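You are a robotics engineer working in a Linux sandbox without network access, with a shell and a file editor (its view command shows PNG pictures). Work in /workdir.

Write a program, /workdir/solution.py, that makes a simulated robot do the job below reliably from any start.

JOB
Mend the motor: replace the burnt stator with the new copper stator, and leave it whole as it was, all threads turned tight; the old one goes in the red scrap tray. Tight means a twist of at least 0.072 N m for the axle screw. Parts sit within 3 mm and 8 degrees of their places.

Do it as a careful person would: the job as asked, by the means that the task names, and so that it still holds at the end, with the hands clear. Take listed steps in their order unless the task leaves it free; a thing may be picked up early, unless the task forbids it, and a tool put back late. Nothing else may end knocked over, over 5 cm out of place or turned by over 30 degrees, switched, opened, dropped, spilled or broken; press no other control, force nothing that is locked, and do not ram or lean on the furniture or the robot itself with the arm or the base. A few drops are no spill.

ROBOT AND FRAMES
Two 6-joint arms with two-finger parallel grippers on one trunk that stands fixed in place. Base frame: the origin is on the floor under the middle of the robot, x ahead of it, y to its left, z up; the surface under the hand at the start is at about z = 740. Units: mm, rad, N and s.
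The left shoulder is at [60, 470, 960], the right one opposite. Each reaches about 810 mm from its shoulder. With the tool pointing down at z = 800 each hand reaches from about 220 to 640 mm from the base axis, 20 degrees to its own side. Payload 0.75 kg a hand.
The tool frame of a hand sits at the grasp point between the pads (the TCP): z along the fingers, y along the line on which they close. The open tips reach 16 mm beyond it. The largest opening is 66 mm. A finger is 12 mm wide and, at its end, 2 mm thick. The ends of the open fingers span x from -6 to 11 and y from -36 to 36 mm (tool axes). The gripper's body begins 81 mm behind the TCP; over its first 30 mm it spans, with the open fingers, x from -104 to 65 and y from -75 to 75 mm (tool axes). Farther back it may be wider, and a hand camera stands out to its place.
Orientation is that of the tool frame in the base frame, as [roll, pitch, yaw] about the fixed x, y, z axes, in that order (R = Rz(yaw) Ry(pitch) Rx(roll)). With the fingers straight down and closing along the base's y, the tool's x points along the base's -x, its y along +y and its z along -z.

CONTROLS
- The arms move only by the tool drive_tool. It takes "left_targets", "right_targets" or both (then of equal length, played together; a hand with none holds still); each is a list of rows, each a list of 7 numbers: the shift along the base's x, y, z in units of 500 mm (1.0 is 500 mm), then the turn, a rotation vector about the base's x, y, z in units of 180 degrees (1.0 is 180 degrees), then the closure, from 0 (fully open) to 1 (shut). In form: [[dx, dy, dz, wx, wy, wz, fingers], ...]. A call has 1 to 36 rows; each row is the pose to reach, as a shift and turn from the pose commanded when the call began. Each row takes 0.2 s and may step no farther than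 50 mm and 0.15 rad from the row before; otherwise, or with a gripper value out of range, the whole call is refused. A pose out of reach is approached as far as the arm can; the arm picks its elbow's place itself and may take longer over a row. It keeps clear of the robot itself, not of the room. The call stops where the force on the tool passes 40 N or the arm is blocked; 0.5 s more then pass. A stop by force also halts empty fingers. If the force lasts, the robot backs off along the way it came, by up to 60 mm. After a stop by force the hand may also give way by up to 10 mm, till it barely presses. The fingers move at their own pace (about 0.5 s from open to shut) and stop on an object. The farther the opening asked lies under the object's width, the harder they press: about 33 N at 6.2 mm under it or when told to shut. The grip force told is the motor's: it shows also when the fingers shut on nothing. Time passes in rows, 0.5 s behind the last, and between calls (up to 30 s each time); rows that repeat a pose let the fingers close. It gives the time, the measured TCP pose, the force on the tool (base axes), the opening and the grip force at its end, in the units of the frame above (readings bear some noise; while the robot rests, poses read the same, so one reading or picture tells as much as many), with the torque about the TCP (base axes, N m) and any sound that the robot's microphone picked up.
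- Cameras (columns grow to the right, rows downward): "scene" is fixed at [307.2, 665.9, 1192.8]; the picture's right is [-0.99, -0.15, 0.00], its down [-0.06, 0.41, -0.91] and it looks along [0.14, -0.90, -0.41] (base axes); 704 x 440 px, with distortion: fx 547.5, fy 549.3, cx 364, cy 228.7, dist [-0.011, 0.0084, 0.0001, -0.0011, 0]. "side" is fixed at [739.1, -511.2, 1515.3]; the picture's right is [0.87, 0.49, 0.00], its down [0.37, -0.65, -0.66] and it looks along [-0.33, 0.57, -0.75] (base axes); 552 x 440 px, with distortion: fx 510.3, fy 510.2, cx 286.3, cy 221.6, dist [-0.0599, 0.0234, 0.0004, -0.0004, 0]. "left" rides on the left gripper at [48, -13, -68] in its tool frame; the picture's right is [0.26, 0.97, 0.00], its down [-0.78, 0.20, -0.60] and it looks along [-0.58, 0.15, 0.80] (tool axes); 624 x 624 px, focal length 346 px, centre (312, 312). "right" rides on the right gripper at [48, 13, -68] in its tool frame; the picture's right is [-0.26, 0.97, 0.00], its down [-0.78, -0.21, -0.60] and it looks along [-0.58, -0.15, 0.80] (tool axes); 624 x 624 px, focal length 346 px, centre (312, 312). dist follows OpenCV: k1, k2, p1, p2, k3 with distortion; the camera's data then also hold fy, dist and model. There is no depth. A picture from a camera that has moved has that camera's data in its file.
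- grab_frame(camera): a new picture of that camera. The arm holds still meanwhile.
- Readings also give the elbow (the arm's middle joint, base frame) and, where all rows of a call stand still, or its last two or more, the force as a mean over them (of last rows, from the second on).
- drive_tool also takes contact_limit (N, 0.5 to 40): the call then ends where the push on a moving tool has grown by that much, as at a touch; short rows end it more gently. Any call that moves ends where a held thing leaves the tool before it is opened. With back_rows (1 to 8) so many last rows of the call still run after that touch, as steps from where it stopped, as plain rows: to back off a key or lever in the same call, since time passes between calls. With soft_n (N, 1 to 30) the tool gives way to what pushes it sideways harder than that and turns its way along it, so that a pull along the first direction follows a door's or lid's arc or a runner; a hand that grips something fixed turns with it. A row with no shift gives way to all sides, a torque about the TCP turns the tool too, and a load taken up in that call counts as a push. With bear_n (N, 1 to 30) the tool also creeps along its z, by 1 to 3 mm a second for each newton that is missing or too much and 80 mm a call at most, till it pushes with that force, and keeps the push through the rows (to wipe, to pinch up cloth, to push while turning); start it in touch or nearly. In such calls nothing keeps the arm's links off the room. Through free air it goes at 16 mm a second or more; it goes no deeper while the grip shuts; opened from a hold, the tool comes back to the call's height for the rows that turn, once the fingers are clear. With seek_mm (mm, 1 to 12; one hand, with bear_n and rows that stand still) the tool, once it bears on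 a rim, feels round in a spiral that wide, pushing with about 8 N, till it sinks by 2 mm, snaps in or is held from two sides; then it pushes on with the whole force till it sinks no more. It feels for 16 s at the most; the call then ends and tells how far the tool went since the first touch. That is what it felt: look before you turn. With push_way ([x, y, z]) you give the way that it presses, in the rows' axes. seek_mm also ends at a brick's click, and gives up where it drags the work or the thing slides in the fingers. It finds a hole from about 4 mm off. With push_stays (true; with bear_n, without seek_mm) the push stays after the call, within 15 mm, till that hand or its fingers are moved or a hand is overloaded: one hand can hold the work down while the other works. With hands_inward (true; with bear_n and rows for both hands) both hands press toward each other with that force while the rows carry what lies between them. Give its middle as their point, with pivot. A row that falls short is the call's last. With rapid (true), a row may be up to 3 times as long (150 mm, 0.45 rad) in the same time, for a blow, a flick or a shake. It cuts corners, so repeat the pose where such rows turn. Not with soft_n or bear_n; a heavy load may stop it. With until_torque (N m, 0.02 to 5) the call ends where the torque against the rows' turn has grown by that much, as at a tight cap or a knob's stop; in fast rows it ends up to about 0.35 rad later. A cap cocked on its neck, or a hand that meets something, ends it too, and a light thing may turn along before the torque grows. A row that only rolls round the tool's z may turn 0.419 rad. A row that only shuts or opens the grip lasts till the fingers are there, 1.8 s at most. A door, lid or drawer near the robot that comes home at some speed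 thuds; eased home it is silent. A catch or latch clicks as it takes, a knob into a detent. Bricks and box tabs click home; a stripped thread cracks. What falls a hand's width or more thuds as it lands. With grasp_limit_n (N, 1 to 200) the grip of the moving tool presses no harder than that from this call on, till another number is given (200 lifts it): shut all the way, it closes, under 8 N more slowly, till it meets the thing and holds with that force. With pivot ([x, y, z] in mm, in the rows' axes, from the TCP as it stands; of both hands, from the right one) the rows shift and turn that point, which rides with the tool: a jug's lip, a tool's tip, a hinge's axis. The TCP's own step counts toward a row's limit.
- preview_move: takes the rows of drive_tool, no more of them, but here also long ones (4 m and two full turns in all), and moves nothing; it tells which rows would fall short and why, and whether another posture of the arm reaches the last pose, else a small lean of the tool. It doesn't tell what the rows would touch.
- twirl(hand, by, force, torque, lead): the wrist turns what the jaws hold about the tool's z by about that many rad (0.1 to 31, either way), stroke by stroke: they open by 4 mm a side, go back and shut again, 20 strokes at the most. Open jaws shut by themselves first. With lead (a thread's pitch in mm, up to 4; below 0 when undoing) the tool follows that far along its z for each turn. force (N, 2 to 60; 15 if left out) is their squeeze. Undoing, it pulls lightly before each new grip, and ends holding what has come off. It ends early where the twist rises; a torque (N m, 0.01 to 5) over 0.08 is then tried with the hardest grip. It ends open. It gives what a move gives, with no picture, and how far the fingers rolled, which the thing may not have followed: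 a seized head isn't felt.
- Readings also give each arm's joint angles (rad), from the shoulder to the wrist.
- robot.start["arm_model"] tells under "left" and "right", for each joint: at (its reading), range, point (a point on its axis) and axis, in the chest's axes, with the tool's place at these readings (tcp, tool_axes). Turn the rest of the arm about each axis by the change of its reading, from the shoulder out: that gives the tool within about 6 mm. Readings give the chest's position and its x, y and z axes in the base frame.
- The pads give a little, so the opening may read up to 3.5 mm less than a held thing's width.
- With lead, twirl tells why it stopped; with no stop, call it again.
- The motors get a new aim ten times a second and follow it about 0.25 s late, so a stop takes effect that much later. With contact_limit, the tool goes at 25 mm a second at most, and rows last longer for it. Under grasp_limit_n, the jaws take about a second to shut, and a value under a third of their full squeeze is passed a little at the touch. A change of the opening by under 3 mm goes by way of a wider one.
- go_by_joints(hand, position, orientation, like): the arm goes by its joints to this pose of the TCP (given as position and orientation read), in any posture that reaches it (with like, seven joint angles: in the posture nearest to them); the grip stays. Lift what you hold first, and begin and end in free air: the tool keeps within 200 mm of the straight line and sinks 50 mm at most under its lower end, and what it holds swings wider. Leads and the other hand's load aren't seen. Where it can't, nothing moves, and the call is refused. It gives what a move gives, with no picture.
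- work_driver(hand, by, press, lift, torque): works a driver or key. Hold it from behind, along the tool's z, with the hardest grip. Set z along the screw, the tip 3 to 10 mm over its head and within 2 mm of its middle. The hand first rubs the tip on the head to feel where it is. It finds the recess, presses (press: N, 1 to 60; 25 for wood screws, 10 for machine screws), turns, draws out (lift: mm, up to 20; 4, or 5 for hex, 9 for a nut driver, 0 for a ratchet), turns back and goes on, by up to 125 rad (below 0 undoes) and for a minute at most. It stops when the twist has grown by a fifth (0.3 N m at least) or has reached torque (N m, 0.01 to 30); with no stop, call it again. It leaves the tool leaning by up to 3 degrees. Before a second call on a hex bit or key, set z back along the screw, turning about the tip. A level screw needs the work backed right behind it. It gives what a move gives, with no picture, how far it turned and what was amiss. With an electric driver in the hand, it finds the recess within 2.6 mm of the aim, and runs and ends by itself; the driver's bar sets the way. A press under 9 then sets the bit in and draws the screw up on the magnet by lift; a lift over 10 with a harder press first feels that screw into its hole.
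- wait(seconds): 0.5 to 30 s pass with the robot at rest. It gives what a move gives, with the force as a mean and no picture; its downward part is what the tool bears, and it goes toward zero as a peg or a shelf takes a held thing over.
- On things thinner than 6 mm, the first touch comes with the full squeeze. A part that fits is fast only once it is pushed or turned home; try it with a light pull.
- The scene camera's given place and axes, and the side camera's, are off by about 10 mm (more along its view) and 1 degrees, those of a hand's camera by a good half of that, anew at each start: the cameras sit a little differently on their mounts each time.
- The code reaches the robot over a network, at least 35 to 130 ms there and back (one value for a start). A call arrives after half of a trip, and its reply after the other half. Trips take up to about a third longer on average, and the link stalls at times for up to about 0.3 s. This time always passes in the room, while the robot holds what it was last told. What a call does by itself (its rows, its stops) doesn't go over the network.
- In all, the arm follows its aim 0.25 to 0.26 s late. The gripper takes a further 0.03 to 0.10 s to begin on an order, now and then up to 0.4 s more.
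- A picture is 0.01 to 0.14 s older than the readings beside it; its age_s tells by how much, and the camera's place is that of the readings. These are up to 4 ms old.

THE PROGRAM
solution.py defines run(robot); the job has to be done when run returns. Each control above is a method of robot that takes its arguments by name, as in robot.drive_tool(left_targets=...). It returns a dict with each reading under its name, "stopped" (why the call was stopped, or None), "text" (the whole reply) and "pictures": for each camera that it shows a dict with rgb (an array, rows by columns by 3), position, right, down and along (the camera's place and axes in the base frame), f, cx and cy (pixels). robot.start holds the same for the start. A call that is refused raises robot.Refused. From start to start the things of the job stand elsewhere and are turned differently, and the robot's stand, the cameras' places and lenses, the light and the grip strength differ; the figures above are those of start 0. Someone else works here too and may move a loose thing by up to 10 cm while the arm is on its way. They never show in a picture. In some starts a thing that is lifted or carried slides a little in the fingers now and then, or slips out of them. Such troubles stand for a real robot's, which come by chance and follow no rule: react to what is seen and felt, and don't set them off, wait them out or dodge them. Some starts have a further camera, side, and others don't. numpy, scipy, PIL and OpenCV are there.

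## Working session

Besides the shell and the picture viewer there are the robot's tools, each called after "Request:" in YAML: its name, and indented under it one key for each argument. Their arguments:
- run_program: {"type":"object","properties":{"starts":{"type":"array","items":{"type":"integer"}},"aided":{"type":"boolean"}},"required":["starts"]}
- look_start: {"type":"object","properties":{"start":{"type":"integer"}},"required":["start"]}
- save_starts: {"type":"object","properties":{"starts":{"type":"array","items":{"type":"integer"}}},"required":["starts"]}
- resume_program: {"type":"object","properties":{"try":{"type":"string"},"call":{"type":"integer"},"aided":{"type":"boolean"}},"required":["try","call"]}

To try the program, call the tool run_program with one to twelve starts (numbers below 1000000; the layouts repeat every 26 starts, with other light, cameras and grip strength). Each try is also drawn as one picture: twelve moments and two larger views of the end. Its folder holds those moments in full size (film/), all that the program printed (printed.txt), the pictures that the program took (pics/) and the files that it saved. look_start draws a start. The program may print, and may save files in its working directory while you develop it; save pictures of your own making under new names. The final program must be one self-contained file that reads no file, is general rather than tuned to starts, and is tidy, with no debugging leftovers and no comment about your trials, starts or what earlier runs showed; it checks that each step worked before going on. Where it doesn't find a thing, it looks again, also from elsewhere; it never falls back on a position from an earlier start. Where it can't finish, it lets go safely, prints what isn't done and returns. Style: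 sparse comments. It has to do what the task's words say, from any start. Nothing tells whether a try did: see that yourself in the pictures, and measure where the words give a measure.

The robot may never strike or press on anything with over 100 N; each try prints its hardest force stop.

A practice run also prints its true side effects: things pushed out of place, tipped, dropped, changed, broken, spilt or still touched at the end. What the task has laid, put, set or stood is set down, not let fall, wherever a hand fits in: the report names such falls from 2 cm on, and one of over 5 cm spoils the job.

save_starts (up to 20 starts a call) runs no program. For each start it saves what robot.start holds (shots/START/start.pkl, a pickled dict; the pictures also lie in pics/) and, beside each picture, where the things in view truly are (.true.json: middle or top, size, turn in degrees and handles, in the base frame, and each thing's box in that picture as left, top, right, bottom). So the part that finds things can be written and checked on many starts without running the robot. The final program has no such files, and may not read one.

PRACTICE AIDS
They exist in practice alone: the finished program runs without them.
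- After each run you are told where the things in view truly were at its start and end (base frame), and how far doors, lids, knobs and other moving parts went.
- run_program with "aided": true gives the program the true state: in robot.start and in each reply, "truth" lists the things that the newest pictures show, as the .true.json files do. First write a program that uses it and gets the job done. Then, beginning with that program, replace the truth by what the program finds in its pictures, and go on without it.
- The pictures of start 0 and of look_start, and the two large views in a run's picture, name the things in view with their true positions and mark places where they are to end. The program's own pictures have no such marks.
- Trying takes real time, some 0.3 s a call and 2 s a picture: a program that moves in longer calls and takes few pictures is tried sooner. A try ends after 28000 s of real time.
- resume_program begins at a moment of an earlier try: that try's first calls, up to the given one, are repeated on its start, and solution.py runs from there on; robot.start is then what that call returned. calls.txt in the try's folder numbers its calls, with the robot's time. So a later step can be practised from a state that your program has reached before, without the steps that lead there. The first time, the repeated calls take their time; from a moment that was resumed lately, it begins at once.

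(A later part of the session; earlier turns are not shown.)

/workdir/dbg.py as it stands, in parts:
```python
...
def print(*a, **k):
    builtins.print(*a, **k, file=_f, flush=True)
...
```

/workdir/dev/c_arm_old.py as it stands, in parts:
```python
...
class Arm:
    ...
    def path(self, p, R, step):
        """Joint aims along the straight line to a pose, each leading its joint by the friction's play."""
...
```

```bash
cd /workdir && cat src/f_hands.py
```

```text
PAD = vec(3, 0, 10)
MARGIN = 14.
HOVER = 45.
CEILING = 280.
# Base x, y and yaw from which the right hand sees the table; the left hand's are their mirror images.
LOOKOUTS = ((300, -400, -.6), (300, -330, 0), (440, -330, -.3), (440, -230, 0), (300, -120, .3), (300, -10, 1))


def heading_of(R):
    return azimuth(np.cross(R[:, 1], UP))


class Hands:
    """Looking, moving, taking and setting down, with either arm."""

    def __init__(self, robot):
        state = dict(robot.start)
        self.right, self.left = Arm(robot, 'right', state), Arm(robot, 'left', state)
        self.bell, self.bearing, self.burnt, self.copper = Bell(), Bearing(), BurntStator(), NewStator(mounted=False)
        self.tray = Tray()
        self.bench = Bench((self.bell, self.bearing, self.burnt, self.copper), self.tray)
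        self.busy = None
        self.heading, self.lean = None, 0.

    def travel(self, arm, p, R):
        """Go to a pose, as low as clears what stands on the way."""
        if self.busy not in (None, arm):
            self.rest(self.busy)
        self.busy = arm
        if norm(p - arm.p) > 70:
            arm.sag, arm.landings = SAG, 0
        (p0, R0), q0, q1 = arm.pose, arm.q, arm.joints_for(arm.within_reach(p, R), R)
        q1[5] = np.clip(wrap(q1[5]), -ROLL, ROLL) if abs(q1[5]) > ROLL + .1 else q1[5]
        shares = np.linspace(0, 1, int(max(norm(p - p0) / 12, np.abs(q1 - q0).max() / .06)) + 2)
        turns = np.array([arm.place(q0 + s * (q1 - q0))[1] for s in shares])
        line = p0 + shares[:, None] * (p - p0)
        for height in np.r_[np.arange(min(p0[2], p[2]), CEILING, 8), CEILING]:
            path = np.array([arm.within_reach(np.r_[a[:2], max(a[2], height)], Q) for a, Q in zip(line, turns)])
            if self.bench.clearance(arm, path, turns, arm.width).min() > MARGIN:
                break
        free = path[0][2] < p0[2] + 2 or arm.move(path[0], R0, step=20)
        free = free and arm.play(arm.lead(arm.follow(list(zip(path, turns))[::-2][::-1][1:] or [(path[-1], R)])))
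        free = free and (path[-1][2] < p[2] + 2 or arm.move(arm.within_reach(p, R), R, step=20))
        if not free:
            raise Trouble(f'the {arm.hand} hand was stopped on its way')
        if not arm.in_step:
            arm.jump(arm.joints_for(arm.within_reach(p, R), R))

    def rest(self, arm):
        self.travel(arm, *arm.to_site(vec(300, 400 * arm.side, 1020), facing(0)))
        self.busy = None

    def look(self, arm):
        """A picture; what the hand holds is measured in it, then masked."""
        shot = arm.look()
        if arm.load:
            part = arm.load
            arm.carry_along()
            if not part.vague:
                self.measure_load(arm, shot)
            cover(shot, part.body() * 1.05 @ part.R.T + part.t)
        return shot

    def measure_load(self, arm, shot):
        part, axes = arm.load, arm.R
        fit = part.fit(shot, part.R, part.t, (7, .4, 9), (.02, .46, .2), axes)
        if not fit:
            raise Trouble(f"can't see how the {part.name} lies in the fingers")
        turn = between(fit.R[:, 2], part.R[:, 2])
        if norm(turn) < .06:
            fit = part.fit(shot, rot(turn) @ fit.R, fit.t, (1, .4, 1), (.008, .008, .05), axes) or fit
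        part.R, part.t = fit.R, fit.t
        arm.hold(part)

    def look_at(self, arm, place, height, back=0., turn=0.):
        R = facing(arm.outward(place) + turn)
        p = arm.within_reach(place + height * UP + back * R[:, 0], R)
        while p[2] < CEILING and self.bench.clearance(arm, p, R, OPEN) < MARGIN:
            p = arm.within_reach(p + 8 * UP, R)
        self.travel(arm, p, R)
        if not arm.load and arm.width < OPEN - 3:
            arm.grip(OPEN)
        return self.look(arm)

    def best_find(self, thing, shots):
        fits = [fit for shot in shots for fit in thing.search(shot) if self.bench.on_table(fit.t)]
        fits = [fit for fit in fits if not thing.vague or self.bench.gap(fit.t, (thing,)) > 0]
        return max(fits, key=Fit.score, default=None)

    def sight(self, thing, shot, shift=8.):
        """Measure a thing anew; tells how far it is from where it was thought to be."""
        fit = thing.fit(shot, thing.R, thing.t, (shift, shift, .5 if thing.vague else 4), (.015, .015, .55))
        if not fit:
            raise Lost(thing)
        moved = norm((fit.t - thing.t)[:2])
        thing.R, thing.t = levelled(fit.R) if tilt(fit.R) < .1 else fit.R, fit.t
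        return moved

    def anchor(self, arm, shot):
        """Put the site where this picture shows the motor's base."""
        fit = fit_outline(shot.greyness(), base_outline, np.eye(3), np.zeros(3), [2, 2, .01, .002, .002, .01], (9, 6, 4, 2.5, 1.5, 1.5))
        if fit.share > .6 and fit.count > 25:
            arm.shift_site(fit.t)
            arm.place_camera(shot)
            if arm.load:
                arm.carry_along()

    def nearer_arm(self, place):
        return self.right if self.right.slack(place, facing(self.right.outward(place), .4)) > 0 else self.left

    def hunt(self, thing):
        """Look for a thing round its last place, then all over the table."""
        def shots():
            if last is not None:
                arm = self.busy or self.nearer_arm(last)
                for height, back, turn in ((120, 30, 0), (170, 90, 0), (170, 30, 1.2), (170, 30, -1.2)):
                    yield self.look_at(arm, last * [1, 1, 0], height, back, turn)
            for arm in (self.right, self.left):
                for x, y, yaw in LOOKOUTS:
                    self.travel(arm, *arm.to_site(vec(x, -y * arm.side, 1000), facing(-yaw * arm.side)))
                    yield self.look(arm)

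        last = thing.t
        for shot in shots():
            seated = isinstance(thing, Part) and thing.search_axle(shot)
            fit = seated or self.best_find(thing, [shot])
            if fit:
                thing.R, thing.t = fit.R, fit.t
                self.bench.add(shot)
                if thing.vague and not seated:
                    thing.t = shot.drop(shot.project(thing.t), self.bench.floor(thing.t) + thing.height)
                elif isinstance(thing, Part) and not thing.vague:
                    self.inspect(thing)
                return
        raise Trouble(f"can't find the {thing.name}")

    def inspect(self, part):
        """Tilt shows best at a slant, so look from two sides."""
        arm, finds = self.nearer_arm(part.t), []
        for turn in (0, -1.1, 1.1):
            shot = self.look_at(arm, part.t, 65, 40, turn)
            fit = part.fit(shot, levelled(part.R), part.t, (14, 14, 9), part.doubt)
            if fit:
                slant = np.arccos(unit(shot.t - fit.t) @ fit.R[:, 2])
                finds.append((min(slant, .6) + fit.share, fit))
                if len(finds) > 1 or (slant > .45 and fit.share > .85):
                    break
        if not finds:
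            raise Lost(part)
        fit, part.inspected = max(finds, key=lambda find: find[0])[1], True
        part.R, part.t = levelled(fit.R) if tilt(fit.R) < .1 else fit.R, fit.t

    def costs(self, arm, p, R, width, skip=()):
        """How awkward it is to work at these places with the tool's axes R; infinite where it can't be done."""
        p = np.atleast_2d(p)
        aside = np.abs(wrap(np.array([arm.outward(a) for a in p]) - heading_of(R)))
        slack = np.minimum(arm.slack(p, R), arm.slack(p + 25 * UP, R))
        costs = np.where((slack > 6) & (aside < 2.6), np.maximum(14 - slack, 0) * .03, np.inf)
        costs += .3 * (abs(wrap(heading_of(R) - self.heading)) if arm is self.right and self.heading is not None else aside)
        able = np.isfinite(costs)
        if able.any():
            at, above = (self.bench.clearance(arm, p[able] + rise * UP, R, width, skip) for rise in (0, 10))
            costs[able] += np.where(at > -3, .15 * np.maximum(10 - above, 0), np.inf)
        return costs

    @staticmethod
    def grasp(part, yaw, lean):
        R = part.R @ facing(yaw, lean)
        return part.t - part.depth * part.R[:, 2] - R @ PAD, R

    def best_grasp(self, arm, part):
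        """Cost, yaw and lean of the easiest grasp; the yaws put the pads on a stator's teeth."""
        return min((4 * abs(lean) + self.costs(arm, *self.grasp(part, yaw, lean), part.opening, (part,))[0], yaw, lean)
                   for lean in np.arange(self.lean * (arm is self.right), .65, .1) for yaw in np.arange(12) * np.pi / 6)

    def take(self, arm, part):
        cost, yaw, lean = self.best_grasp(arm, part)
        if cost == np.inf:
            raise Trouble(f"the {arm.hand} hand can't get at the {part.name}")
        mounted = part.mounted
        arm.grip(part.opening)
        p, R = self.grasp(part, yaw, lean)
        self.travel(arm, p + HOVER * part.R[:, 2], R)
        for rise, side in ((24, 3.), (0, 1.), (None, 0)):
            shot = arm.look()
            if part.on_axle:
                self.anchor(arm, shot)
            if not (mounted and part.vague) and self.sight(part, shot) > (5 if rise is None else 12):
                raise Lost(part, 'has been moved')
            if rise is not None:
                p, R = self.grasp(part, yaw, lean)
                arm.land(p + rise * part.R[:, 2], R, side, 1.5 * side, 6, 12 * part.R[:, 2], worst=9)
        if norm(arm.p - p) > 5:
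            raise Trouble(f"the fingers don't get round the {part.name}")
        arm.grip(0)
        if abs(arm.width - part.width) > 2.5:
            raise Lost(part, "isn't in the grip as it should be")
        arm.hold(part)
        arm.held[1][1] = 0
        self.lift(arm, mounted)

    def lift(self, arm, mounted):
        part, (p, R) = arm.load, arm.pose
        under = FLANGE[0] + part.radius + 6 - norm(part.t[:2])
        clear = max(AXLE + 10 + part.height - part.t[2], 20) if part.on_axle else 20
        if mounted:
            for rise in (8, 14, 19):
                arm.move(p + rise * UP, R, step=4)
                if arm.p[2] > p[2] + 6.5:
                    break
            else:
                arm.move(p, R, step=4)
                self.release(arm)
                part.R, part.t = levelled(part.R), part.seat * UP
                raise Stuck(f"the {part.name} doesn't come up")
        elif under > 0 and part.t[2] < FLANGE[1]:
            p = p + under * unit(part.t * [1, 1, 0]) + 2 * UP
            arm.move(p, R, step=3)
        arm.move(arm.within_reach(p + clear * UP, R), R, step=6)

    def release(self, arm):
        arm.relax()
        part = arm.let_go()
        arm.grip(part.opening)
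        p, R = arm.pose
        arm.move(arm.within_reach(p + HOVER * UP, R), R, step=12)

    def best_set_down(self, arm, places, costs):
        """Cost, place and tool axes of the easiest way to stand the load on one of the places."""
        order = np.argsort(costs)
        flat = rot(between(arm.R @ arm.held[0][:, 2], UP)) @ arm.R
        best = np.inf, None, None
        for base in [spin(-heading_of(flat)) @ flat] + [facing(0, lean) for lean in np.arange(0, .65, .1)]:
            tipped = tilt(base @ arm.held[0])
            for yaw in np.arange(12) * np.pi / 6 if tipped < .32 else ():
                R, extra = spin(yaw) @ base, 5 * tipped
                able = order[(arm.slack(self.standing(arm, places[order], R), R) > 6) & (costs[order] + extra < best[0])][:40]
                if len(able):
                    total = costs[able] + extra + self.costs(arm, self.standing(arm, places[able], R), R, arm.load.opening)
                    if total.min() < best[0]:
                        best = total.min(), places[able[total.argmin()]], R
        return best

    @staticmethod
    def standing(arm, place, R):
        """The tool's position at which its load just touches the ground at place."""
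        body = (arm.load.body() @ arm.held[0].T + arm.held[1]) @ R.T
        return place - np.r_[body[:, :2].mean(0), body[:, 2].min()]

    def set_down(self, arm, place, R):
        p = self.standing(arm, place, R)
        arm.land(p + 10 * UP, R, 3, 3, 2)
        for depth in (7, 13, 19):
            arm.move(p - depth * UP, R, step=4)
            if arm.p[2] - p[2] > 3.5 - depth:
                break
        if arm.p[2] - p[2] > 4.5:
            arm.move(p + 30 * UP, R, step=10)
            return False
        part = arm.load
        self.release(arm)
        part.R, part.t = levelled(part.R), np.r_[part.t[:2], place[2] + part.height]
        return True

    def park(self, arm, taker):
        """Stand the load on the bare table, where the arm taker can take it straight from above."""
        part = arm.load
        for _ in range(5):
            arm.carry_along()
            places, room = self.bench.spots(part)
            costs = np.linalg.norm(places[:, :2] - part.t[:2], axis=1) / 200 + np.maximum(40 - room, 0) / 25
            costs += np.clip(16 - taker.slack(places + 20 * UP, DOWN), 0, None) / 12
            for other in self.bench.parts:
                if other is not part and other.t is not None and not other.mounted:
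                    costs += np.maximum((140 if other is self.copper else 90) - np.linalg.norm(places - other.t, axis=1), 0) / 40
            cost, place, R = self.best_set_down(arm, places, costs)
            if cost == np.inf:
                break
            self.travel(arm, self.standing(arm, place, R) + 40 * UP, R)
            shot = self.look(arm)
            if shot.share('table', place + grid((part.radius + 4,) * 2 + (0,), 4), unseen=1.) > .85 and self.set_down(arm, place, R):
                return self.sight(part, arm.look())
            self.bench.rule_out(place, 30)
        raise Trouble(f'no place to put the {part.name}')
```

```bash
cd /workdir && cat src/g_job.py main.py dbg.py
```

```text
# The screw stands this far along the tool's x, so that its head lies well on the pads.
PINCH = 1.5
# A cross recess that follows a stroke of either angle looks least like itself.
LONG_STROKE, SHORT_STROKE = 1.75 * np.pi, .75 * np.pi
TRIES = 6


class Job(Hands):
    def __init__(self, robot):
        super().__init__(robot)
        self.washer, self.screw = Washer(), Screw()

    def survey(self):
        """Find the motor, calibrate each arm on it, and map the table."""
        right, left = self.right, self.left
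        left.jump(left.joints_for(*left.to_site(vec(300, 400, 1020), facing(0))))
        shots = []
        for x, y, yaw in LOOKOUTS:
            p, R = right.to_site(vec(x, y, 1000), facing(yaw))
            right.move(p, R) if right.in_step else right.jump(right.joints_for(p, R))
            shots.append(right.look())
        self.busy = right
        fits = [fit for fit in (spot_motor(shot, np.arange(-1.5, 1.6, .1)) for shot in shots) if fit]
        if not fits:
            raise Trouble("can't find the motor")
        best = max(fits, key=lambda fit: fit.count)
        right.shift_site(best.t * [1, 1, 0])
        right.site = right.site[0] @ spin(azimuth(best.R[:, 0])), right.site[1]
        self.calibrate(right, shots, ((70, 190, -.6, .1), (100, 175, -.2, .3), (25, 180, -1.2, 0), (10, 120, -.6, 0)))
        left.site, left_shots = right.site, []
        for x, y, yaw in LOOKOUTS[1::3]:
            self.travel(left, *left.to_site(vec(x, -y, 1000), facing(-yaw)))
            left_shots.append(left.look())
        self.calibrate(left, left_shots, ((300, 215, 0, .35), (220, 190, .5, .35), (170, 170, -.4, .3), (130, 140, 0, .4)))
        for thing in (self.tray, self.copper):
            fit = self.best_find(thing, shots + left_shots)
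            if fit:
                thing.R, thing.t = fit.R, fit.t
        self.bench.redraw()
        self.lean = tilt(right.leaned(90 * UP, DOWN, 32))
        self.heading = heading_of(self.grasp(self.burnt, self.best_grasp(right, self.burnt)[1], 0)[1])

    def level(self):
        """The bell, seen from close by, gives the site's exact height."""
        arm, bell = self.right, self.bell
        self.travel(arm, (SCREW + 28) * UP, facing(self.heading, self.lean))
        shot = arm.look()
        for _ in range(2):
            self.sight(bell, shot)
            arm.shift_site((bell.t[2] - bell.seat) * UP)
            arm.place_camera(shot)
            self.anchor(arm, shot)
            bell.t, bell.home = bell.seat * UP, bell.R

    def calibrate(self, arm, shots, stances):
        def use(shot):
            arm.place_camera(shot)
            fit = spot_motor(shot, (-.1, 0, .1))
            if fit and norm(fit.t[:2]) < (30 if arm.views else 90):
                arm.calibrate(shot, fit)

        def chart():
            for shot in shots if arm.views else ():
                arm.place_camera(shot)
                self.bench.add(shot)

        for shot in shots:
            use(shot)
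        if arm is self.right:
            chart()
        for back, height, turn, lean in stances:
            outward = arm.outward(np.zeros(3))
            R = facing(outward + turn, lean)
            p = arm.within_reach(height * UP - back * spin(outward)[:, 0], R)
            while p[2] < CEILING and self.bench.clearance(arm, p, R, OPEN) < 1.5 * MARGIN:
                p = arm.within_reach(p + 8 * UP, R)
            self.travel(arm, p, R)
            shots.append(arm.look())
            use(shots[-1])
        if len(arm.views) < 2 or np.abs(arm.offsets).max() > .16:
            arm.views, arm.offsets = [], np.zeros(6)
            raise Trouble(f"the {arm.hand} hand doesn't see the motor well enough")
        chart()

    def over_screw(self, roll):
        """Bring the open fingers over the screw with the wrist at roll; tells how far the screw stands out."""
        arm = self.right
        arm.grip(26)
        near = self.busy is arm and norm(arm.p[:2]) < 8 and arm.p[2] < SCREW + 25 and tilt(arm.R) < .1
        if not (near and arm.in_step):
            R = arm.leaned((SCREW + 28) * UP, levelled(arm.R) if near else facing(arm.outward(np.zeros(3)) - roll), 8)
            self.travel(arm, (SCREW + 28) * UP, R)
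            arm.jump(arm.joints_for((SCREW + 21) * UP, R))
        arm.roll(roll)
        shot = arm.look()
        self.anchor(arm, shot)
        # It stands in the axle's hole or, failing that, on its rim.
        fit = (self.screw.fit(shot, np.eye(3), (SCREW + 4) * UP, (.3, .3, 6), (.01, .01, 0))
               or self.screw.fit(shot, np.eye(3), (SCREW + 9) * UP, (3, 3, 1), (.01, .01, 0)))
        if not fit:
            raise Lost(self.washer, "doesn't hold the screw over the axle")
        self.screw.t = fit.t
        return fit.t[2] - SCREW, shot

    def pinch(self):
        """Shut the fingers on the screw's head, with their tips just over the washer."""
        arm = self.right
        R = arm.leaned((SCREW + 21) * UP, levelled(arm.R), 8)
        tips = WASHER + 1.6 + .6 * np.clip(self.screw.t[2] - SCREW - 1.5, 0, 2.5)
        p = np.r_[self.screw.t[:2], tips] - R @ [PINCH, 0, TIP]
        if norm((arm.p - p)[:2]) > 1.2 or abs(arm.p[2] - p[2]) > .9:
            arm.land(p + .5 * UP, R, 1.2, .9, 6, 8 * UP)
        if norm((arm.p - p)[:2]) > 2.5 or not -1.2 < arm.p[2] - p[2] < 2.2:
            return False
        arm.grip(0)
        return 6.5 < arm.width < 10

    def undo_screw(self, strokes=8):
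        for _ in range(2 * strokes + 4):
            self.over_screw(ROLL)
            strokes -= self.pinch() and self.right.twist(-ROLL)
            if not strokes:
                return
        raise Trouble("the screw doesn't come out")

    def tighten(self):
        """Run the screw in, then go on in short strokes till its head twice fails to follow the hardest grip."""
        self.put_on(self.washer)
        arm, before, stalls, strokes = self.right, None, 0, 7
        for _ in range(24):
            rise, shot = self.over_screw(-ROLL)
            recess = self.screw.recess(shot)
            if before is not None:
                stalls = stalls + 1 if likeness(recess, before) > .87 else 0
            if stalls >= 2 and rise < 3:
                return
            before = None
            if self.pinch():
                whole = arm.twist((LONG_STROKE if strokes > 0 else SHORT_STROKE) - ROLL)
                strokes = strokes - (rise < 7) if whole or rise > 3 else 0
                before = recess if arm.q[5] > 1.8 - ROLL else None
        raise Trouble("the screw doesn't get tight")

    def take_off(self, part):
        arm = self.right
        if arm.load is not part:
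            if self.bench.floor(part.t) < 0:
                return
            try:
                self.take(arm, part)
            except Stuck:
                if part is self.bell:
                    self.undo_screw(3)
                raise
        self.park(arm, arm)

    def scrap(self):
        part, tray = self.burnt, self.tray
        for _ in range(6):
            if tray.t is None:
                self.hunt(tray)
            arm = next((arm for arm in (self.right, self.left) if arm.load is part), None)
            if arm is None:
                arm = self.right if part.on_axle else self.arm_for(part, self.nearer_arm(tray.t))
                if tray.holds(part.t) and not (part.fell and self.best_grasp(arm, part)[0] < 2):
                    return
                self.take(arm, part)
            places = tray.places(part.radius + 6)
            cost, place, R = self.best_set_down(arm, places, np.linalg.norm(places - tray.t, axis=1) / 40)
            if cost == np.inf:
                self.park(arm, self.left if arm is self.right else self.right)
                self.take(self.left if arm is self.right else self.right, part)
                continue
            self.travel(arm, self.standing(arm, place, R) + 75 * UP, R)
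            if self.sight(tray, self.look(arm), 20) < 6:
                self.travel(arm, self.standing(arm, place, R) + 45 * UP, R)
                if self.set_down(arm, place, R):
                    self.sight(part, arm.look())
        raise Trouble("the burnt stator isn't in the tray")

    def arm_for(self, part, wanted):
        return min((self.right, self.left), key=lambda arm: self.best_grasp(arm, part)[0] + (arm is not wanted))

    def seat_pose(self, part):
        """Cost and tool axes with which the right hand best holds its load upright on the axle, turned as it was."""
        arm, options = self.right, []
        for turn in np.arange(0, 6.2, part.period or np.pi / 6):
            R = spin(turn) @ part.home @ arm.held[0].T
            p = part.seat * UP - R @ arm.held[1]
            reach = arm.slack(p + 60 * UP, R) > 0 and tilt(R) < max(.2, self.lean + .1)
            cost = self.costs(arm, p, R, part.opening, self.bench.parts)[0] if reach else np.inf
            options.append((cost + (part is self.bell and turn > 0), R))
        return min(options, key=lambda option: option[0])

    def fetch(self, part):
        """Get a part into the right hand so that it can go on the axle, by way of the table if need be."""
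        right = self.right
        for _ in range(4):
            if part not in (right.load, self.left.load):
                if part.t is None:
                    self.hunt(part)
                elif part is self.copper and not part.inspected:
                    self.inspect(part)
                self.take(self.arm_for(part, right), part)
            arm = right if right.load is part else self.left
            self.look(arm)
            if arm is right and self.seat_pose(part)[0] < np.inf:
                return
            self.park(arm, right)
        raise Trouble(f"can't get a good hold of the {part.name}")

    def line_up(self, part, aim):
        """Hold a part just over where it enters, true by the pictures; gives the tool's pose with the part seated."""
        arm = self.right
        for _ in range(3):
            cost, R = self.seat_pose(part)
            if cost == np.inf:
                raise Trouble(f'the {part.name} has turned in the fingers')
            arm.land(aim + (part.seat + part.entry + 4) * UP - R @ arm.held[1], R, .6, 2, worst=9)
            self.anchor(arm, self.look(arm))
            foot = part.t - part.height * part.R[:, 2] - aim
            if norm(foot[:2]) < .7 and tilt(part.R) < .04:
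                break
        return aim + part.seat * UP - R @ arm.held[1], R

    def put_on(self, part):
        arm = self.right
        if part.mounted and arm.load is not part and not part.fell:
            return
        self.fetch(part)
        R = self.seat_pose(part)[1]
        self.travel(arm, (AXLE + part.height + 18) * UP - R @ arm.held[1], R)
        self.anchor(arm, self.look(arm))
        for aim in np.vstack([np.zeros((3, 3)), ring(.6, 0, 4)[0]]):
            p, R = self.line_up(part, aim)
            if arm.lower(p, R):
                self.anchor(arm, self.look(arm))
                if part.mounted:
                    break
            arm.move(p + (part.entry + 14) * UP, R, step=6)
        else:
            raise Trouble(f"the {part.name} doesn't go on the axle")
        self.release(arm)
        shot = arm.look()
        self.anchor(arm, shot)
        fit = part.fit(shot, levelled(part.R), part.seat * UP, (.5, .5, 6), (.015, .015, .2))
        if not fit or fit.t[2] > part.seat + 2.8:
            raise Lost(part, "doesn't sit on the axle")
        part.R, part.t = levelled(fit.R), part.seat * UP

    def recover(self):
        arm = self.busy
        if arm:
            if not arm.load:
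                arm.relax()
                arm.grip(min(OPEN, arm.width + 14))
            p, R = arm.pose
            if p[2] < 130:
                arm.move(arm.within_reach(p + 45 * UP, R), R, step=10)

    def attempt(self, step, *args):
        lost = None
        for count in range(TRIES):
            try:
                if count:
                    self.recover()
                if lost:
                    self.hunt(lost)
                lost = None
                return step(*args)
            except Trouble as trouble:
                if count == TRIES - 1:
                    raise
                print(f'{trouble}; trying again')
                lost = getattr(trouble, 'thing', lost)

    def steps(self):
        return [('look over the table', self.survey), ('measure the motor', self.level), ('undo the screw', self.undo_screw),
                ('take off the rotor bell', self.take_off, self.bell), ('take off the bearing', self.take_off, self.bearing),
                ('put the burnt stator in the tray', self.scrap), ('put on the copper stator', self.put_on, self.copper),
                ('put on the bearing', self.put_on, self.bearing), ('put on the rotor bell', self.put_on, self.bell),
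                ('turn the screw tight', self.tighten)]

    def withdraw(self):
        arm = self.busy
        if arm:
            if arm.load:
                self.park(arm, arm)
            self.recover()
            self.rest(arm)


def run(robot):
    job = Job(robot)
    steps = job.steps()
    try:
        while steps:
            job.attempt(*steps[0][1:])
            steps.pop(0)
    except (Trouble, robot.Refused) as trouble:
        print(f'Gave up: {trouble}. Not done: ' + '; '.join(step[0] for step in steps) + '.')
    try:
        job.attempt(job.withdraw)
    except (Trouble, robot.Refused) as trouble:
        print(f'The hands are not clear: {trouble}.')


import resource, pickle, builtins, time, os, sys, types, traceback
np.set_printoptions(precision=2, suppress=True, linewidth=220)
LOG = []
_G = globals()
_f = open('out.txt', 'w')
def print(*a, **k):
    builtins.print(*a, **k, file=_f, flush=True)
NAMES = {'washer': 'brass cup washer', 'rotor bell': 'rotor bell', 'bearing': 'ball bearing', 'copper stator': 'copper stator', 'burnt stator': 'burnt stator', 'scrap tray': 'red scrap tray'}
class Spy:
    def __init__(s, robot):
        global SPY
        SPY = s; s.r = robot; s.start = robot.start; s.Refused = robot.Refused; s.known = {}; s.n = 0; s.t = 0; s.motor = None; s.take(robot.start)
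    def take(s, r):
        s.t = r.get('t', s.t)
        for t in r.get('truth') or []:
            if 'centre' in t: s.known[t['name']] = dict(t, n=s.n)
        if s.motor is None and 'rotor bell' in s.known: s.motor = np.array(s.known['rotor bell']['centre']) * [1, 1, 0] + [0, 0, 750]
    def __getattr__(s, name):
        f = getattr(s.r, name)
        def g(**k):
            s.n += 1
            if s.n > MAX_CALLS: raise RuntimeError('too many calls')
            try: r = f(**k)
            except s.Refused as e:
                print('  #%d %s REFUSED' % (s.n, name), e); raise
            s.take(r)
            extra = [l for l in r['text'].split('\n') if not l.startswith(('left_', 'right_', 'chest', 't:', 'taken', 'right joints', 'left joints', 'stopped in'))]
            if extra or r['stopped']: print('  #%d %.0fs %s' % (s.n, s.t, name), {a: b for a, b in k.items() if 'targets' not in a and name != 'go_by_joints'}, r['stopped'], extra)
            return r
        return g
    def true(s, name):
        t = s.known.get(NAMES.get(name, name))
        return '' if not t else 'TRUE %s y%d t%d (%d)' % (np.array(t['centre']) - s.motor, t['yaw'], t['tilt'], s.n - t['n'])
TAG = ['']
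def wrapm(cls, name, after=None, before=None):
    f = getattr(cls, name)
    def g(self, *a, **k):
        n = SPY.n
        if before: before(self, *a, **k)
        r = f(self, *a, **k)
        if after: after(self, r, SPY.n - n, *a, **k)
        return r
    setattr(cls, name, g)
def _lk(self, s, n):
    s.log = dict(n=SPY.n, hand=self.hand, tag=TAG[0], R=s.R, t=s.t, q=s.q, w=self.width, pose=self.pose, site=self.site, balance=self.balance, held=self.load and self.held, load=self.load and self.load.name,
        truth={k: (v['centre'], v['yaw'], v['tilt']) for k, v in SPY.known.items()}, motor=SPY.motor, mount=self.mount, offsets=self.offsets, time=SPY.t, fits=[]); LOG.append(s.log)
wrapm(Arm, 'look', _lk)
wrapm(Arm, 'place_camera', lambda self, r, n, s: hasattr(s, 'log') and s.log.update(R=s.R, t=s.t, pose=self.place(s.q), site=self.site))
wrapm(Arm, 'land', lambda self, r, n, p, R, *a, **k: print('      land', r, n, 'at', p, 'miss', self.p - p, np.degrees(rotvec(self.R @ R.T)).round(1), 'sag', (self.sag * 1000).round(0)))
wrapm(Arm, 'calibrate', lambda self, r, n, s, f: print('    cal', self.hand, '%.2f' % f.share, f.count, f.t, 'site', self.site[1], np.degrees(self.offsets)))
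wrapm(Arm, 'shift_site', lambda self, r, n, by: print('      shift', by))
def _fit(self, f, n, shot, R, t, *a, **k):
    if f and hasattr(shot, 'log'):
        P = self.outline((shot.t - f.t) @ f.R)[0]; shot.log['marks'] = np.vstack([shot.log.get('marks', np.zeros((0, 2))), shot.project(P @ f.R.T + f.t)]); shot.log['fits'].append((self.name, f.R, f.t))
    if TAG[0] != 'survey': print('      #%d fit' % SPY.n, self.name, *(('m%.2f s%.2f n%d' % (f.match, f.share, f.count), f.t, 'd', f.t - t, np.degrees(between(UP, f.R[:, 2]))[:2].round(1), 'y%.1f' % np.degrees(azimuth(f.R[:, 0]))) if f else ('NONE', t)), SPY.true(self.name))
wrapm(Thing, 'fit', _fit)
wrapm(Hands, 'travel', lambda self, r, n, arm, p, R: print('    #%d travel' % SPY.n, arm.hand, n, p.round(0), 'yaw %.0f lean %.0f' % (np.degrees(heading_of(R)), np.degrees(tilt(R))), 'miss', (arm.p - p).round(0)))
wrapm(Hands, 'best_grasp', lambda self, r, n, arm, part: print('    grasp', arm.hand, part.name, np.array(r)))
wrapm(Hands, 'best_set_down', lambda self, r, n, arm, *a: print('    spot', arm.hand, '%.2f' % r[0], r[1]))
wrapm(Hands, 'lift', lambda self, r, n, arm, m: print('    lifted', arm.p, 'w', arm.width, 'held', arm.held[1]), lambda self, arm, m: print('    #%d gripped' % SPY.n, arm.p, 'w', arm.width))
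wrapm(Hands, 'measure_load', lambda self, r, n, arm, s: print('      held', arm.held[1], np.degrees(between(-UP, arm.held[0][:, 2]))[:2].round(1), 'w', arm.width))
wrapm(Hands, 'release', None, lambda self, arm: (arm.carry_along(), print('    #%d release at' % SPY.n, arm.load.t, 'F', arm.reading('contact_force'))))
wrapm(Hands, 'hunt', None, lambda self, t: print('  HUNT', t.name, t.t))
wrapm(Job, 'over_screw', lambda self, r, n, roll: print('    #%d screw %.2f' % (SPY.n, r[0]), SPY.true('axle screw'), SPY.true('brass cup washer')))
wrapm(Job, 'pinch', lambda self, r, n: print('    pinch', r, n, 'w', self.right.width, self.right.p, self.right.reading('contact_force'), 'grip', self.right.reading('finger_force'), SPY.true('rotor bell')))
wrapm(Arm, 'twist', lambda self, r, n, a: print('    twist', r, '%.2f of %.2f' % (self.q[5], a), self.p, 'w', self.width, 'F', self.reading('contact_force'), 'T', self.reading('torque')))
wrapm(Arm, 'lower', lambda self, r, n, p, R: print('    lower', r, n, self.p - p, 'F', self.reading('contact_force')))
TRACE = []
_play = Arm.play
def _pl(self, aims, *a, **k):
    a0, q0, n, step = self.aim, self.q, SPY.n, self.in_step
    try: return _play(self, aims, *a, **k)
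    finally: TRACE.append(dict(n=SPY.n, hand=self.hand, a0=a0, q0=q0, aims=np.array(aims), a1=self.aim, q=self.q, raw=np.array(self.reading('joint angles'))[JOINTS], load=self.load and self.load.name, by=sys._getframe(1).f_code.co_name, sag=self.sag, step=step, F=self.reading('contact_force'), w=self.width, p=self.p))
Arm.play = _pl
_likeness = likeness
def likeness(a, b):
    r = _likeness(a, b); print('    likeness %.3f' % r); return r
def _reg():
    m = types.ModuleType(_G['__name__']); m.__dict__.update(_G); sys.modules[_G['__name__']] = m
def save(job, i):
    _reg(); job.right.robot = job.left.robot = None
    pickle.dump((SPY.n, SPY.motor, SPY.known, job), open('state_%s.pkl' % i, 'wb')); job.right.robot = job.left.robot = SPY
def load(path):
    _reg(); SPY.n, SPY.motor, SPY.known, job = pickle.load(open(path, 'rb')); job.right.robot = job.left.robot = SPY
    job.__dict__.setdefault('washer', Washer())
    return job
RESUME = None
TROUBLES = [0]
_recover = Job.recover
def _rec(self):
    TROUBLES[0] += 1
    if TROUBLES[0] > MAX_TROUBLES: raise RuntimeError('too many troubles')
    _recover(self)
Job.recover = _rec
MAX_TROUBLES = 6
MAX_CALLS = 650
STOP = 99
def run(robot):
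    robot = Spy(robot); t0 = time.time()
    try:
        global RESUME
        if isinstance(RESUME, list):
            RESUME = min(RESUME, key=lambda r: (lambda j: norm(np.array(j.right.state['right_position']) - robot.start['right_position']) + norm(np.array(j.right.state['left_position']) - robot.start['left_position']))(load('/workdir/runs/%s/state_%d.pkl' % r))); print('resumed', RESUME)
        job, first = (load('/workdir/runs/%s/state_%d.pkl' % RESUME), RESUME[1]) if RESUME else (Job(robot), 0)
        for i, (name, *step) in enumerate(job.steps() + [('withdraw', job.withdraw)]):
            if i < first or STOP <= i: continue
            save(job, i); TAG[0] = step[0].__name__ + (' ' + step[1].name if step[1:] else '')
            print('STEP %d %s: call %d, %.0f s, real %.0f s' % (i, name, SPY.n, SPY.t, time.time() - t0))
            job.attempt(*step)
            if i == 0: print('   things', job.tray.t, job.copper.t, 'driver', job.bench.driver, 'heading', np.degrees(job.heading), 'lean %.2f' % job.lean, job.right.mount_known, job.left.mount_known)
        print('DONE call %d, %.0f s, real %.0f s, cpu %.0f s, %.0f MB' % (SPY.n, SPY.t, time.time() - t0, time.process_time(), resource.getrusage(0).ru_maxrss / 1024))
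    except Exception: print(traceback.format_exc())
    finally: pickle.dump(LOG, open('log.pkl', 'wb')); pickle.dump(TRACE, open('trace.pkl', 'wb'))
```

```bash
cd /workdir && ls runs | tail -12; cat dev/x_slip.py; for r in runs/050_start104 runs/050_start106; do echo == $r; awk '/STEP 9/,0' $r/out.txt | grep -E 'twist|likeness|screw [0-9-]' | cut -c1-170 | tail -16; done; cat runs/050_start104/printed.txt | tail -30; ls runs/050_start104
```

```text
049_start35
049_start36
049_start38
049_start41
050_start104
050_start106
050_start107
050_start108
050_start109
050_start111
050_start114
050_start115
import random
RNG = random.Random(int(time.time() * 1e6) % 1000003 + os.getpid())
SLIP = dict(at=None, left=3, p={'rotor bell': .5, 'bearing': .4, 'copper stator': .5, 'burnt stator': .5}, span=(1, 6))
MAX_TROUBLES, MAX_CALLS = 9, 750
_lift = Hands.lift
def _li(self, arm, mounted):
    SLIP['at'] = SPY.t + RNG.uniform(*SLIP['span']) if SLIP['left'] and RNG.random() < SLIP['p'][arm.load.name] else None
    SLIP['arm'] = arm
    return _lift(self, arm, mounted)
Hands.lift = _li
def _drive(s, **k):
    f = Spy.__getattr__(s, 'drive_tool'); key = next(a for a in k if 'targets' in a); rows = k[key]
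    if SLIP['at'] is None or not SLIP['arm'].load or rows[-1][6] < .99 or SLIP['at'] > s.t + .2 * len(rows) + .6 or SLIP['arm'].hand not in key: return f(**k)
    i = int(np.clip((SLIP['at'] - s.t) / .2, 0, len(rows) - 1)); SLIP['at'] = None; SLIP['left'] -= 1; arm = SLIP['arm']
    w = 1 - min(arm.width + 8, 66) / 66
    r = f(**{key: rows[:i] + [r[:6] + [w] for r in rows[i:i + 2]]}); arm.note(r); at = arm.p
    f(**{key: [[0, 0, 0, 0, 0, 0, w]] * 3})
    Spy.__getattr__(s, 'grab_frame')(camera='scene')
    print('SLIP', arm.load.name, 'from', at.round(0), '->', s.true(arm.load.name), *([s.true('brass cup washer'), s.true('axle screw')] if 'bell' in arm.load.name else []))
    r = dict(f(**{key: [[0, 0, 0, 0, 0, 0, 1.]]})); r['stopped'] = 'fake'
    return r
Spy.drive_tool = _drive
== runs/050_start104
    likeness 0.463
    twist True 2.59 of 2.60 [-0.22 -1.46 83.33] w 7.9 F [8.7, 6.0, 0.8] T [0.0, 0.21, 0.05]
    #321 screw 1.36 TRUE [ 0.  0. 62.] y-84 t0 (0) TRUE [ 0.  0. 62.] y91 t0 (0)
    likeness 0.364
    twist True 2.59 of 2.60 [ 0.17 -0.3  85.13] w 7.7 F [-12.0, -8.1, -4.4] T [0.22, -0.18, -0.01]
    #326 screw 0.90 TRUE [ 0.  0. 61.] y-38 t0 (0) TRUE [ 0.  0. 62.] y91 t0 (0)
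    likeness 0.502
    twist True 2.59 of 2.60 [ 0.16 -0.67 84.52] w 7.6 F [1.2, 0.7, -1.6] T [-0.08, 0.03, 0.04]
    #334 screw 0.37 TRUE [ 0.  0. 61.] y31 t0 (0) TRUE [ 0.  0. 62.] y91 t0 (0)
    likeness 0.786
    twist True -0.55 of -0.54 [ 0.39 -0.03 85.23] w 7.9 F [-2.3, -1.9, -2.5] T [0.12, -0.23, 0.01]
    #341 screw 0.23 TRUE [ 0.  0. 61.] y31 t0 (0) TRUE [ 0.  0. 62.] y91 t0 (0)
    likeness 0.974
    twist True -0.55 of -0.54 [ 0.37 -0.01 85.94] w 7.8 F [-4.7, -3.7, -1.1] T [0.14, -0.23, -0.04]
    #349 screw -0.27 TRUE [ 0.  0. 61.] y31 t0 (0) TRUE [ 0.  0. 62.] y91 t0 (0)
    likeness 0.979
== runs/050_start106
    #411 screw -0.53 TRUE [ 0.  0. 61.] y-32 t0 (0) TRUE [ 0.  0. 62.] y-90 t0 (0)
    likeness 0.638
    twist False 0.92 of 2.60 [-0.3  -0.02 87.96] w 0.0 F [2.3, 2.4, 0.4] T [-0.14, 0.15, -0.02]
    #427 screw -1.32 TRUE [ 0.  0. 61.] y126 t0 (0) TRUE [ 0.  0. 62.] y-90 t0 (0)
    likeness 0.718
    twist True -0.56 of -0.54 [ 0.51  1.22 84.42] w 7.6 F [9.6, 11.8, -0.5] T [0.1, -0.09, 0.1]
    #433 screw -1.62 TRUE [ 0.  0. 61.] y17 t0 (0) TRUE [ 0.  0. 62.] y-90 t0 (0)
    likeness 0.798
    twist False -2.22 of -0.54 [-0.72  0.65 87.15] w 0.0 F [-6.3, -7.3, -1.9] T [0.2, -0.06, -0.01]
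    #444 screw -1.44 TRUE [ 0.  0. 61.] y16 t0 (0) TRUE [ 0.  0. 62.] y-90 t0 (0)
    twist True -0.55 of -0.54 [ 0.87  1.31 85.02] w 7.7 F [7.2, 6.7, -0.5] T [0.22, -0.13, 0.04]
    #454 screw -1.77 TRUE [ 0.  0. 61.] y14 t0 (0) TRUE [ 0.  0. 62.] y-90 t0 (0)
    likeness 0.975
    twist True -0.55 of -0.54 [ 0.01 -0.92 85.7 ] w 7.8 F [-0.4, -1.7, -1.3] T [0.12, -0.06, 0.06]
    #463 screw -0.82 TRUE [ 0.  0. 61.] y14 t0 (0) TRUE [ 0.  0. 62.] y-90 t0 (0)
    likeness 0.951
calls.txt
film
film.png
log.pkl
out.txt
pics
printed.txt
solution.py
state_0.pkl
state_1.pkl
state_10.pkl
state_2.pkl
state_3.pkl
state_4.pkl
state_5.pkl
state_6.pkl
state_7.pkl
state_8.pkl
state_9.pkl
trace.pkl
```

```bash
cd /workdir && ls dev; grep -l -E 'until_torque|twirl' -r dev runs/*/solution.py 2>/dev/null | head -30; cat runs/050_start104/printed.txt | head; tail -5 runs/050_start104/calls.txt
```

```text
b1.py
b2.py
b3.py
c1.py
c2.py
c_arm_old.py
common.py
core0.py
d1.py
ed.py
g1.py
g2.py
g3.py
g4.pkl
g4.py
g5.py
g6.pkl
g6.py
g7.pkl
g7.py
g8.py
k1.py
k2.py
k3.py
kin.py
ld.py
map.py
mv.py
pin.py
r1.py
r2.py
shape.py
sheet.py
solution_045.py
src_037
src_042
t1.py
t10.py
t11.py
t12.py
t13.py
t14.py
t15.py
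t16.py
t2.py
t3.py
t4.py
t5.py
t6.py
t7.py
t8.py
t9.py
tr.py
v1.py
v2.py
v3.py
v4.py
v5.py
v6.py
x_seek.py
x_slip.py
x_washer.py
runs/019_start1/solution.py
349 539.1 s grab_frame
350 540.4 s drive_tool
351 541.4 s drive_tool
352 543.1 s drive_tool
353 549.3 s drive_tool
```

```bash
cd /workdir && grep -n -E 'until_torque|twirl' -B12 -A12 runs/019_start1/solution.py | tail -70; echo ------; cat runs/019_start1/out.txt 2>/dev/null | cut -c1-260 | tail -40;  cat runs/019_start1/printed.txt | cut -c1-260 | tail -40
```

```text
564-    c = S.t + [.4, -.2, -.8]
565-    def yaw(): return robot.thing('axle screw')['yaw'], robot.thing('brass cup washer')['yaw'], robot.thing('axle screw')['centre'][2]
566-    def snap(tag):
567-        s = a.look(); keep(s, tag, p=a.p, Rt=a.R, w=a.width, mt=S.t, mR=S.R, truth=robot.truth)
568-    a.grip(24, grasp_limit_n=200)
569-    def seat(R, x):
570-        a.grip(24); a.sag = vec(0, -21, -7, 1, 2, -1) / 1000; a.jump(c + [0, 0, 108], R)
571-        p = c + [0, 0, 85] - x * R[:, 0]; a.land(p, R, side=.7); a.grip(14); a.move(p - [0, 0, 3], R); snap('seat'); return p
572-    R = facing(2.2)
573-    p = seat(R, 2); print('start', yaw(), a.p - p, a.q[5])
574-    for T, step in ((.03, .05), (.05, .05), (.07, .05), (.09, .05), (.09, .15), (.12, .15)):
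575-        a.grip(0); j0 = a.q[5]; y0 = yaw()
576:        r = a.play([a.aim + [0, 0, 0, 0, 0, step * i] for i in range(1, int(.9 / step) + 1)], until_torque=T)
577-        print('T', T, step, 'rolled %.0f' % np.degrees(a.q[5] - j0), y0, yaw(), a.p - p, a.width, a.reading('torque')[2]); snap('T')
578-        p = seat(R, 2)
579-    for T in (.1, .15):
580:        r = a.note(robot.twirl(hand='right', by=2, force=33, torque=T, lead=.8)); print('twirl', T, yaw(), a.p - p, r['t']); snap('tw')
581-        a.closure = 1 - a.width / 66; a.aim = a.q + a.sag; a.shift([0, 0, 15]); p = seat(R, 3)
------
   land True 2 miss [ 0.01 -0.14  0.4 ] [ 0.12 -0.16  0.17] sag [  1. -20.  -7.   2.   2.   3.] 3.2s
start (1.0, -90.0, 811.0) [ 0.79 -0.14 -1.9 ] -1.504944125405131
  #172 drive_tool {'until_torque': 0.03} stopped in row 6 (right hand): the torque grew by the amount asked; the commanded pose is now the measured one ['stopped in row 6 (right hand): the torque grew by the amount asked; the commanded pose is now the measured
T 0.03 0.05 rolled 13 (1.0, -90.0, 811.0) (-12.0, -90.0, 811.0) [ 0.79 -0.3  -1.88] 7.9 -0.01
   land True 4 miss [-0.39  0.06 -0.53] [-0.    0.03  0.12] sag [  1. -19. -10.   1.   4.   2.] 6.6s
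  #184 drive_tool {'until_torque': 0.05} stopped in row 3 (right hand): the torque grew by the amount asked; the commanded pose is now the measured one ['stopped in row 3 (right hand): the torque grew by the amount asked; the commanded pose is now the measured
T 0.05 0.05 rolled 5 (-12.0, -90.0, 811.0) (-17.0, -90.0, 811.0) [ 0.59 -0.8  -2.07] 8.0 -0.09
   land True 3 miss [-0.39 -0.56 -0.94] [-0.1   0.17  0.17] sag [  1. -20.  -7.   1.  -1.   4.] 4.8s
  #195 drive_tool {'until_torque': 0.07} stopped in row 8 (right hand): the torque grew by the amount asked; the commanded pose is now the measured one ['stopped in row 8 (right hand): the torque grew by the amount asked; the commanded pose is now the measured
T 0.07 0.05 rolled 19 (-17.0, -90.0, 811.0) (-32.0, -91.0, 811.0) [ 0.89 -0.67 -1.94] 7.8 -0.05
   land True 3 miss [ 0.21 -0.57 -0.04] [-0.07  0.12  0.05] sag [  2. -23.  -2.   2.  -4.   3.] 4.8s
T 0.09 0.05 rolled 51 (-32.0, -91.0, 811.0) (-55.0, -91.0, 811.0) [ 1.88  1.46 -1.99] 7.7 0.02
   land True 1 miss [-0.19 -0.45  0.08] [-0.05 -0.    0.06] sag [  0. -20.  -9.   2.   2.  -0.] 1.6s
T 0.09 0.15 rolled 50 (-55.0, -91.0, 811.0) (-58.0, -92.0, 811.0) [ 2.19  1.84 -2.12] 7.9 0.07
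   land True 1 miss [ 0.41 -0.56 -0.43] [-0.01  0.03  0.23] sag [  1. -22.  -7.   1.   2.   3.] 1.6s
T 0.12 0.15 rolled 51 (-58.0, -92.0, 811.0) (-61.0, -92.0, 811.0) [ 1.69 -0.14 -2.08] 8.2 0.09
   land True 1 miss [ 0.02 -0.16  0.96] [0.01 0.11 0.05] sag [  1. -20.  -5.  -0.  -1.   1.] 1.6s
  #232 twirl {'hand': 'right', 'by': 2, 'force': 33, 'torque': 0.1, 'lead': 0.8} None ['fingers rolled: 2.007', 'strokes: 2']
twirl 0.1 (-62.0, -92.0, 811.0) [ 1.59 -2.1  -2.15] 334.7
   land True 1 miss [ 0.21 -0.45  0.57] [-0.08  0.04  0.11] sag [  1. -21.  -6.   2.  -1.   1.] 1.6s
  #241 twirl {'hand': 'right', 'by': 2, 'force': 33, 'torque': 0.15, 'lead': 0.8} None ['fingers rolled: 2.007', 'strokes: 4']
twirl 0.15 (-62.0, -92.0, 811.0) [ 0.55 -3.52 -1.73] 374.5
   land True 1 miss [ 0.41 -0.47  0.86] [-0.09  0.17 -0.07] sag [  1. -22.  -3.   1.  -4.  -1.] 1.6s
```

```bash
cd /workdir && python3 - <<'E'
import glob,pickle,re,os
for r in sorted(glob.glob('runs/04[0-9]_*')+glob.glob('runs/050_*')):
    f=r+'/out.txt'
    if not os.path.exists(f): continue
    t=open(f).read()
    if 'STEP 2' not in t or 'DONE' not in t or 'STEP 9' not in t: continue
    s2=t[t.index('STEP 2'):t.index('STEP 3')]; s9=t[t.index('STEP 9'):]
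    a=re.findall(r'screw (-?[\d.]+) TRUE \[(.*?)\] y(-?\d+)',s2); b=re.findall(r'screw (-?[\d.]+) TRUE \[(.*?)\] y(-?\d+)',s9)
    g=re.findall(r'grip ([\d.]+)',s9)
    if a and b: print(r[5:], 'init',a[0][2],'| end',[x[2] for x in b[-6:]],'grip',g[-1] if g else None)
E
ls start0 shots | head -30; cat start0/pics/*.true.json 2>/dev/null | head -50
```

```text
040_start12 init -90 | end ['-38', '27', '26', '24', '24', '24'] grip 22.9
040_start16 init -90 | end ['-98', '-52', '-5', '66', '65', '65'] grip 32.3
040_start3 init -90 | end ['-132', '-86', '-37', '28', '28', '27'] grip 21.7
040_start4 init -90 | end ['91', '125', '-49', '-148', '-151', '-151'] grip 22.7
040_start7 init -90 | end ['-61', '-15', '51', '50', '50', '50'] grip 32.9
040_start8 init -90 | end ['-179', '-134', '-86', '-42', '33', '27'] grip 32.4
040_start9 init -90 | end ['42', '37', '37', '37', '37', '36'] grip 33.6
041_start10 init -90 | end ['-116', '-70', '-24', '48', '43', '42'] grip 33.2
041_start11 init -90 | end ['-86', '-86', '-39', '25', '20', '20'] grip 20.5
041_start13 init -90 | end ['165', '-149', '-100', '-29', '-36', '-42'] grip 30.4
041_start15 init -90 | end ['-145', '-93', '-41', '14', '10', '8'] grip 33.2
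041_start17 init -90 | end ['-144', '-93', '-46', '14', '14', '10'] grip 31.2
041_start23 init -90 | end ['-61', '7', '5', '3', '2', '1'] grip 28.2
041_start24 init -90 | end ['-36', '12', '12', '12', '11', '11'] grip 30.7
041_start5 init -90 | end ['5', '5', '5', '1', '1', '1'] grip 22.1
044_start20 init -90 | end ['-149', '-102', '-55', '9', '6', '6'] grip 26.1
044_start26 init -90 | end ['101', '98', '75', '75', '75', '75'] grip 33.3
044_start30 init -90 | end ['-2', '-135', '91', '65', '60', '59'] grip 32.6
049_start35 init -90 | end ['176', '-139', '-92', '-29', '-29', '-32'] grip 33.1
049_start36 init -90 | end ['102', '101', '147', '-169', '-89', '-91'] grip 32.2
049_start38 init -90 | end ['94', '94', '92', '92', '92', '92'] grip 33.2
049_start41 init -90 | end ['-59', '167', '50', '12', '11', '4'] grip 22.1
050_start104 init -90 | end ['-130', '-84', '-38', '31', '31', '31'] grip 26.8
050_start106 init -90 | end ['-32', '126', '17', '16', '14', '14'] grip 21.7
050_start107 init -90 | end ['-133', '101', '91', '80', '80', '80'] grip 27.3
050_start108 init -90 | end ['-89', '-43', '1', '72', '70', '69'] grip 22.9
050_start109 init -90 | end ['-123', '-77', '22', '-2', '-2', '-3'] grip 29.3
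050_start111 init -90 | end ['-9', '-21', '-21', '-21', '-30', '-31'] grip 21.5
050_start114 init -90 | end ['-12', '-27', '-27', '-33', '-33', '-33'] grip 25.6
050_start115 init -90 | end ['-129', '-83', '-37', '32', '32', '31'] grip 32.9
shots:
0
1
10
11
12
13
14
15
16
17
18
19
2
20
21
22
23
24
25
3
4
5
6
7
8
9

start0:
pics
```

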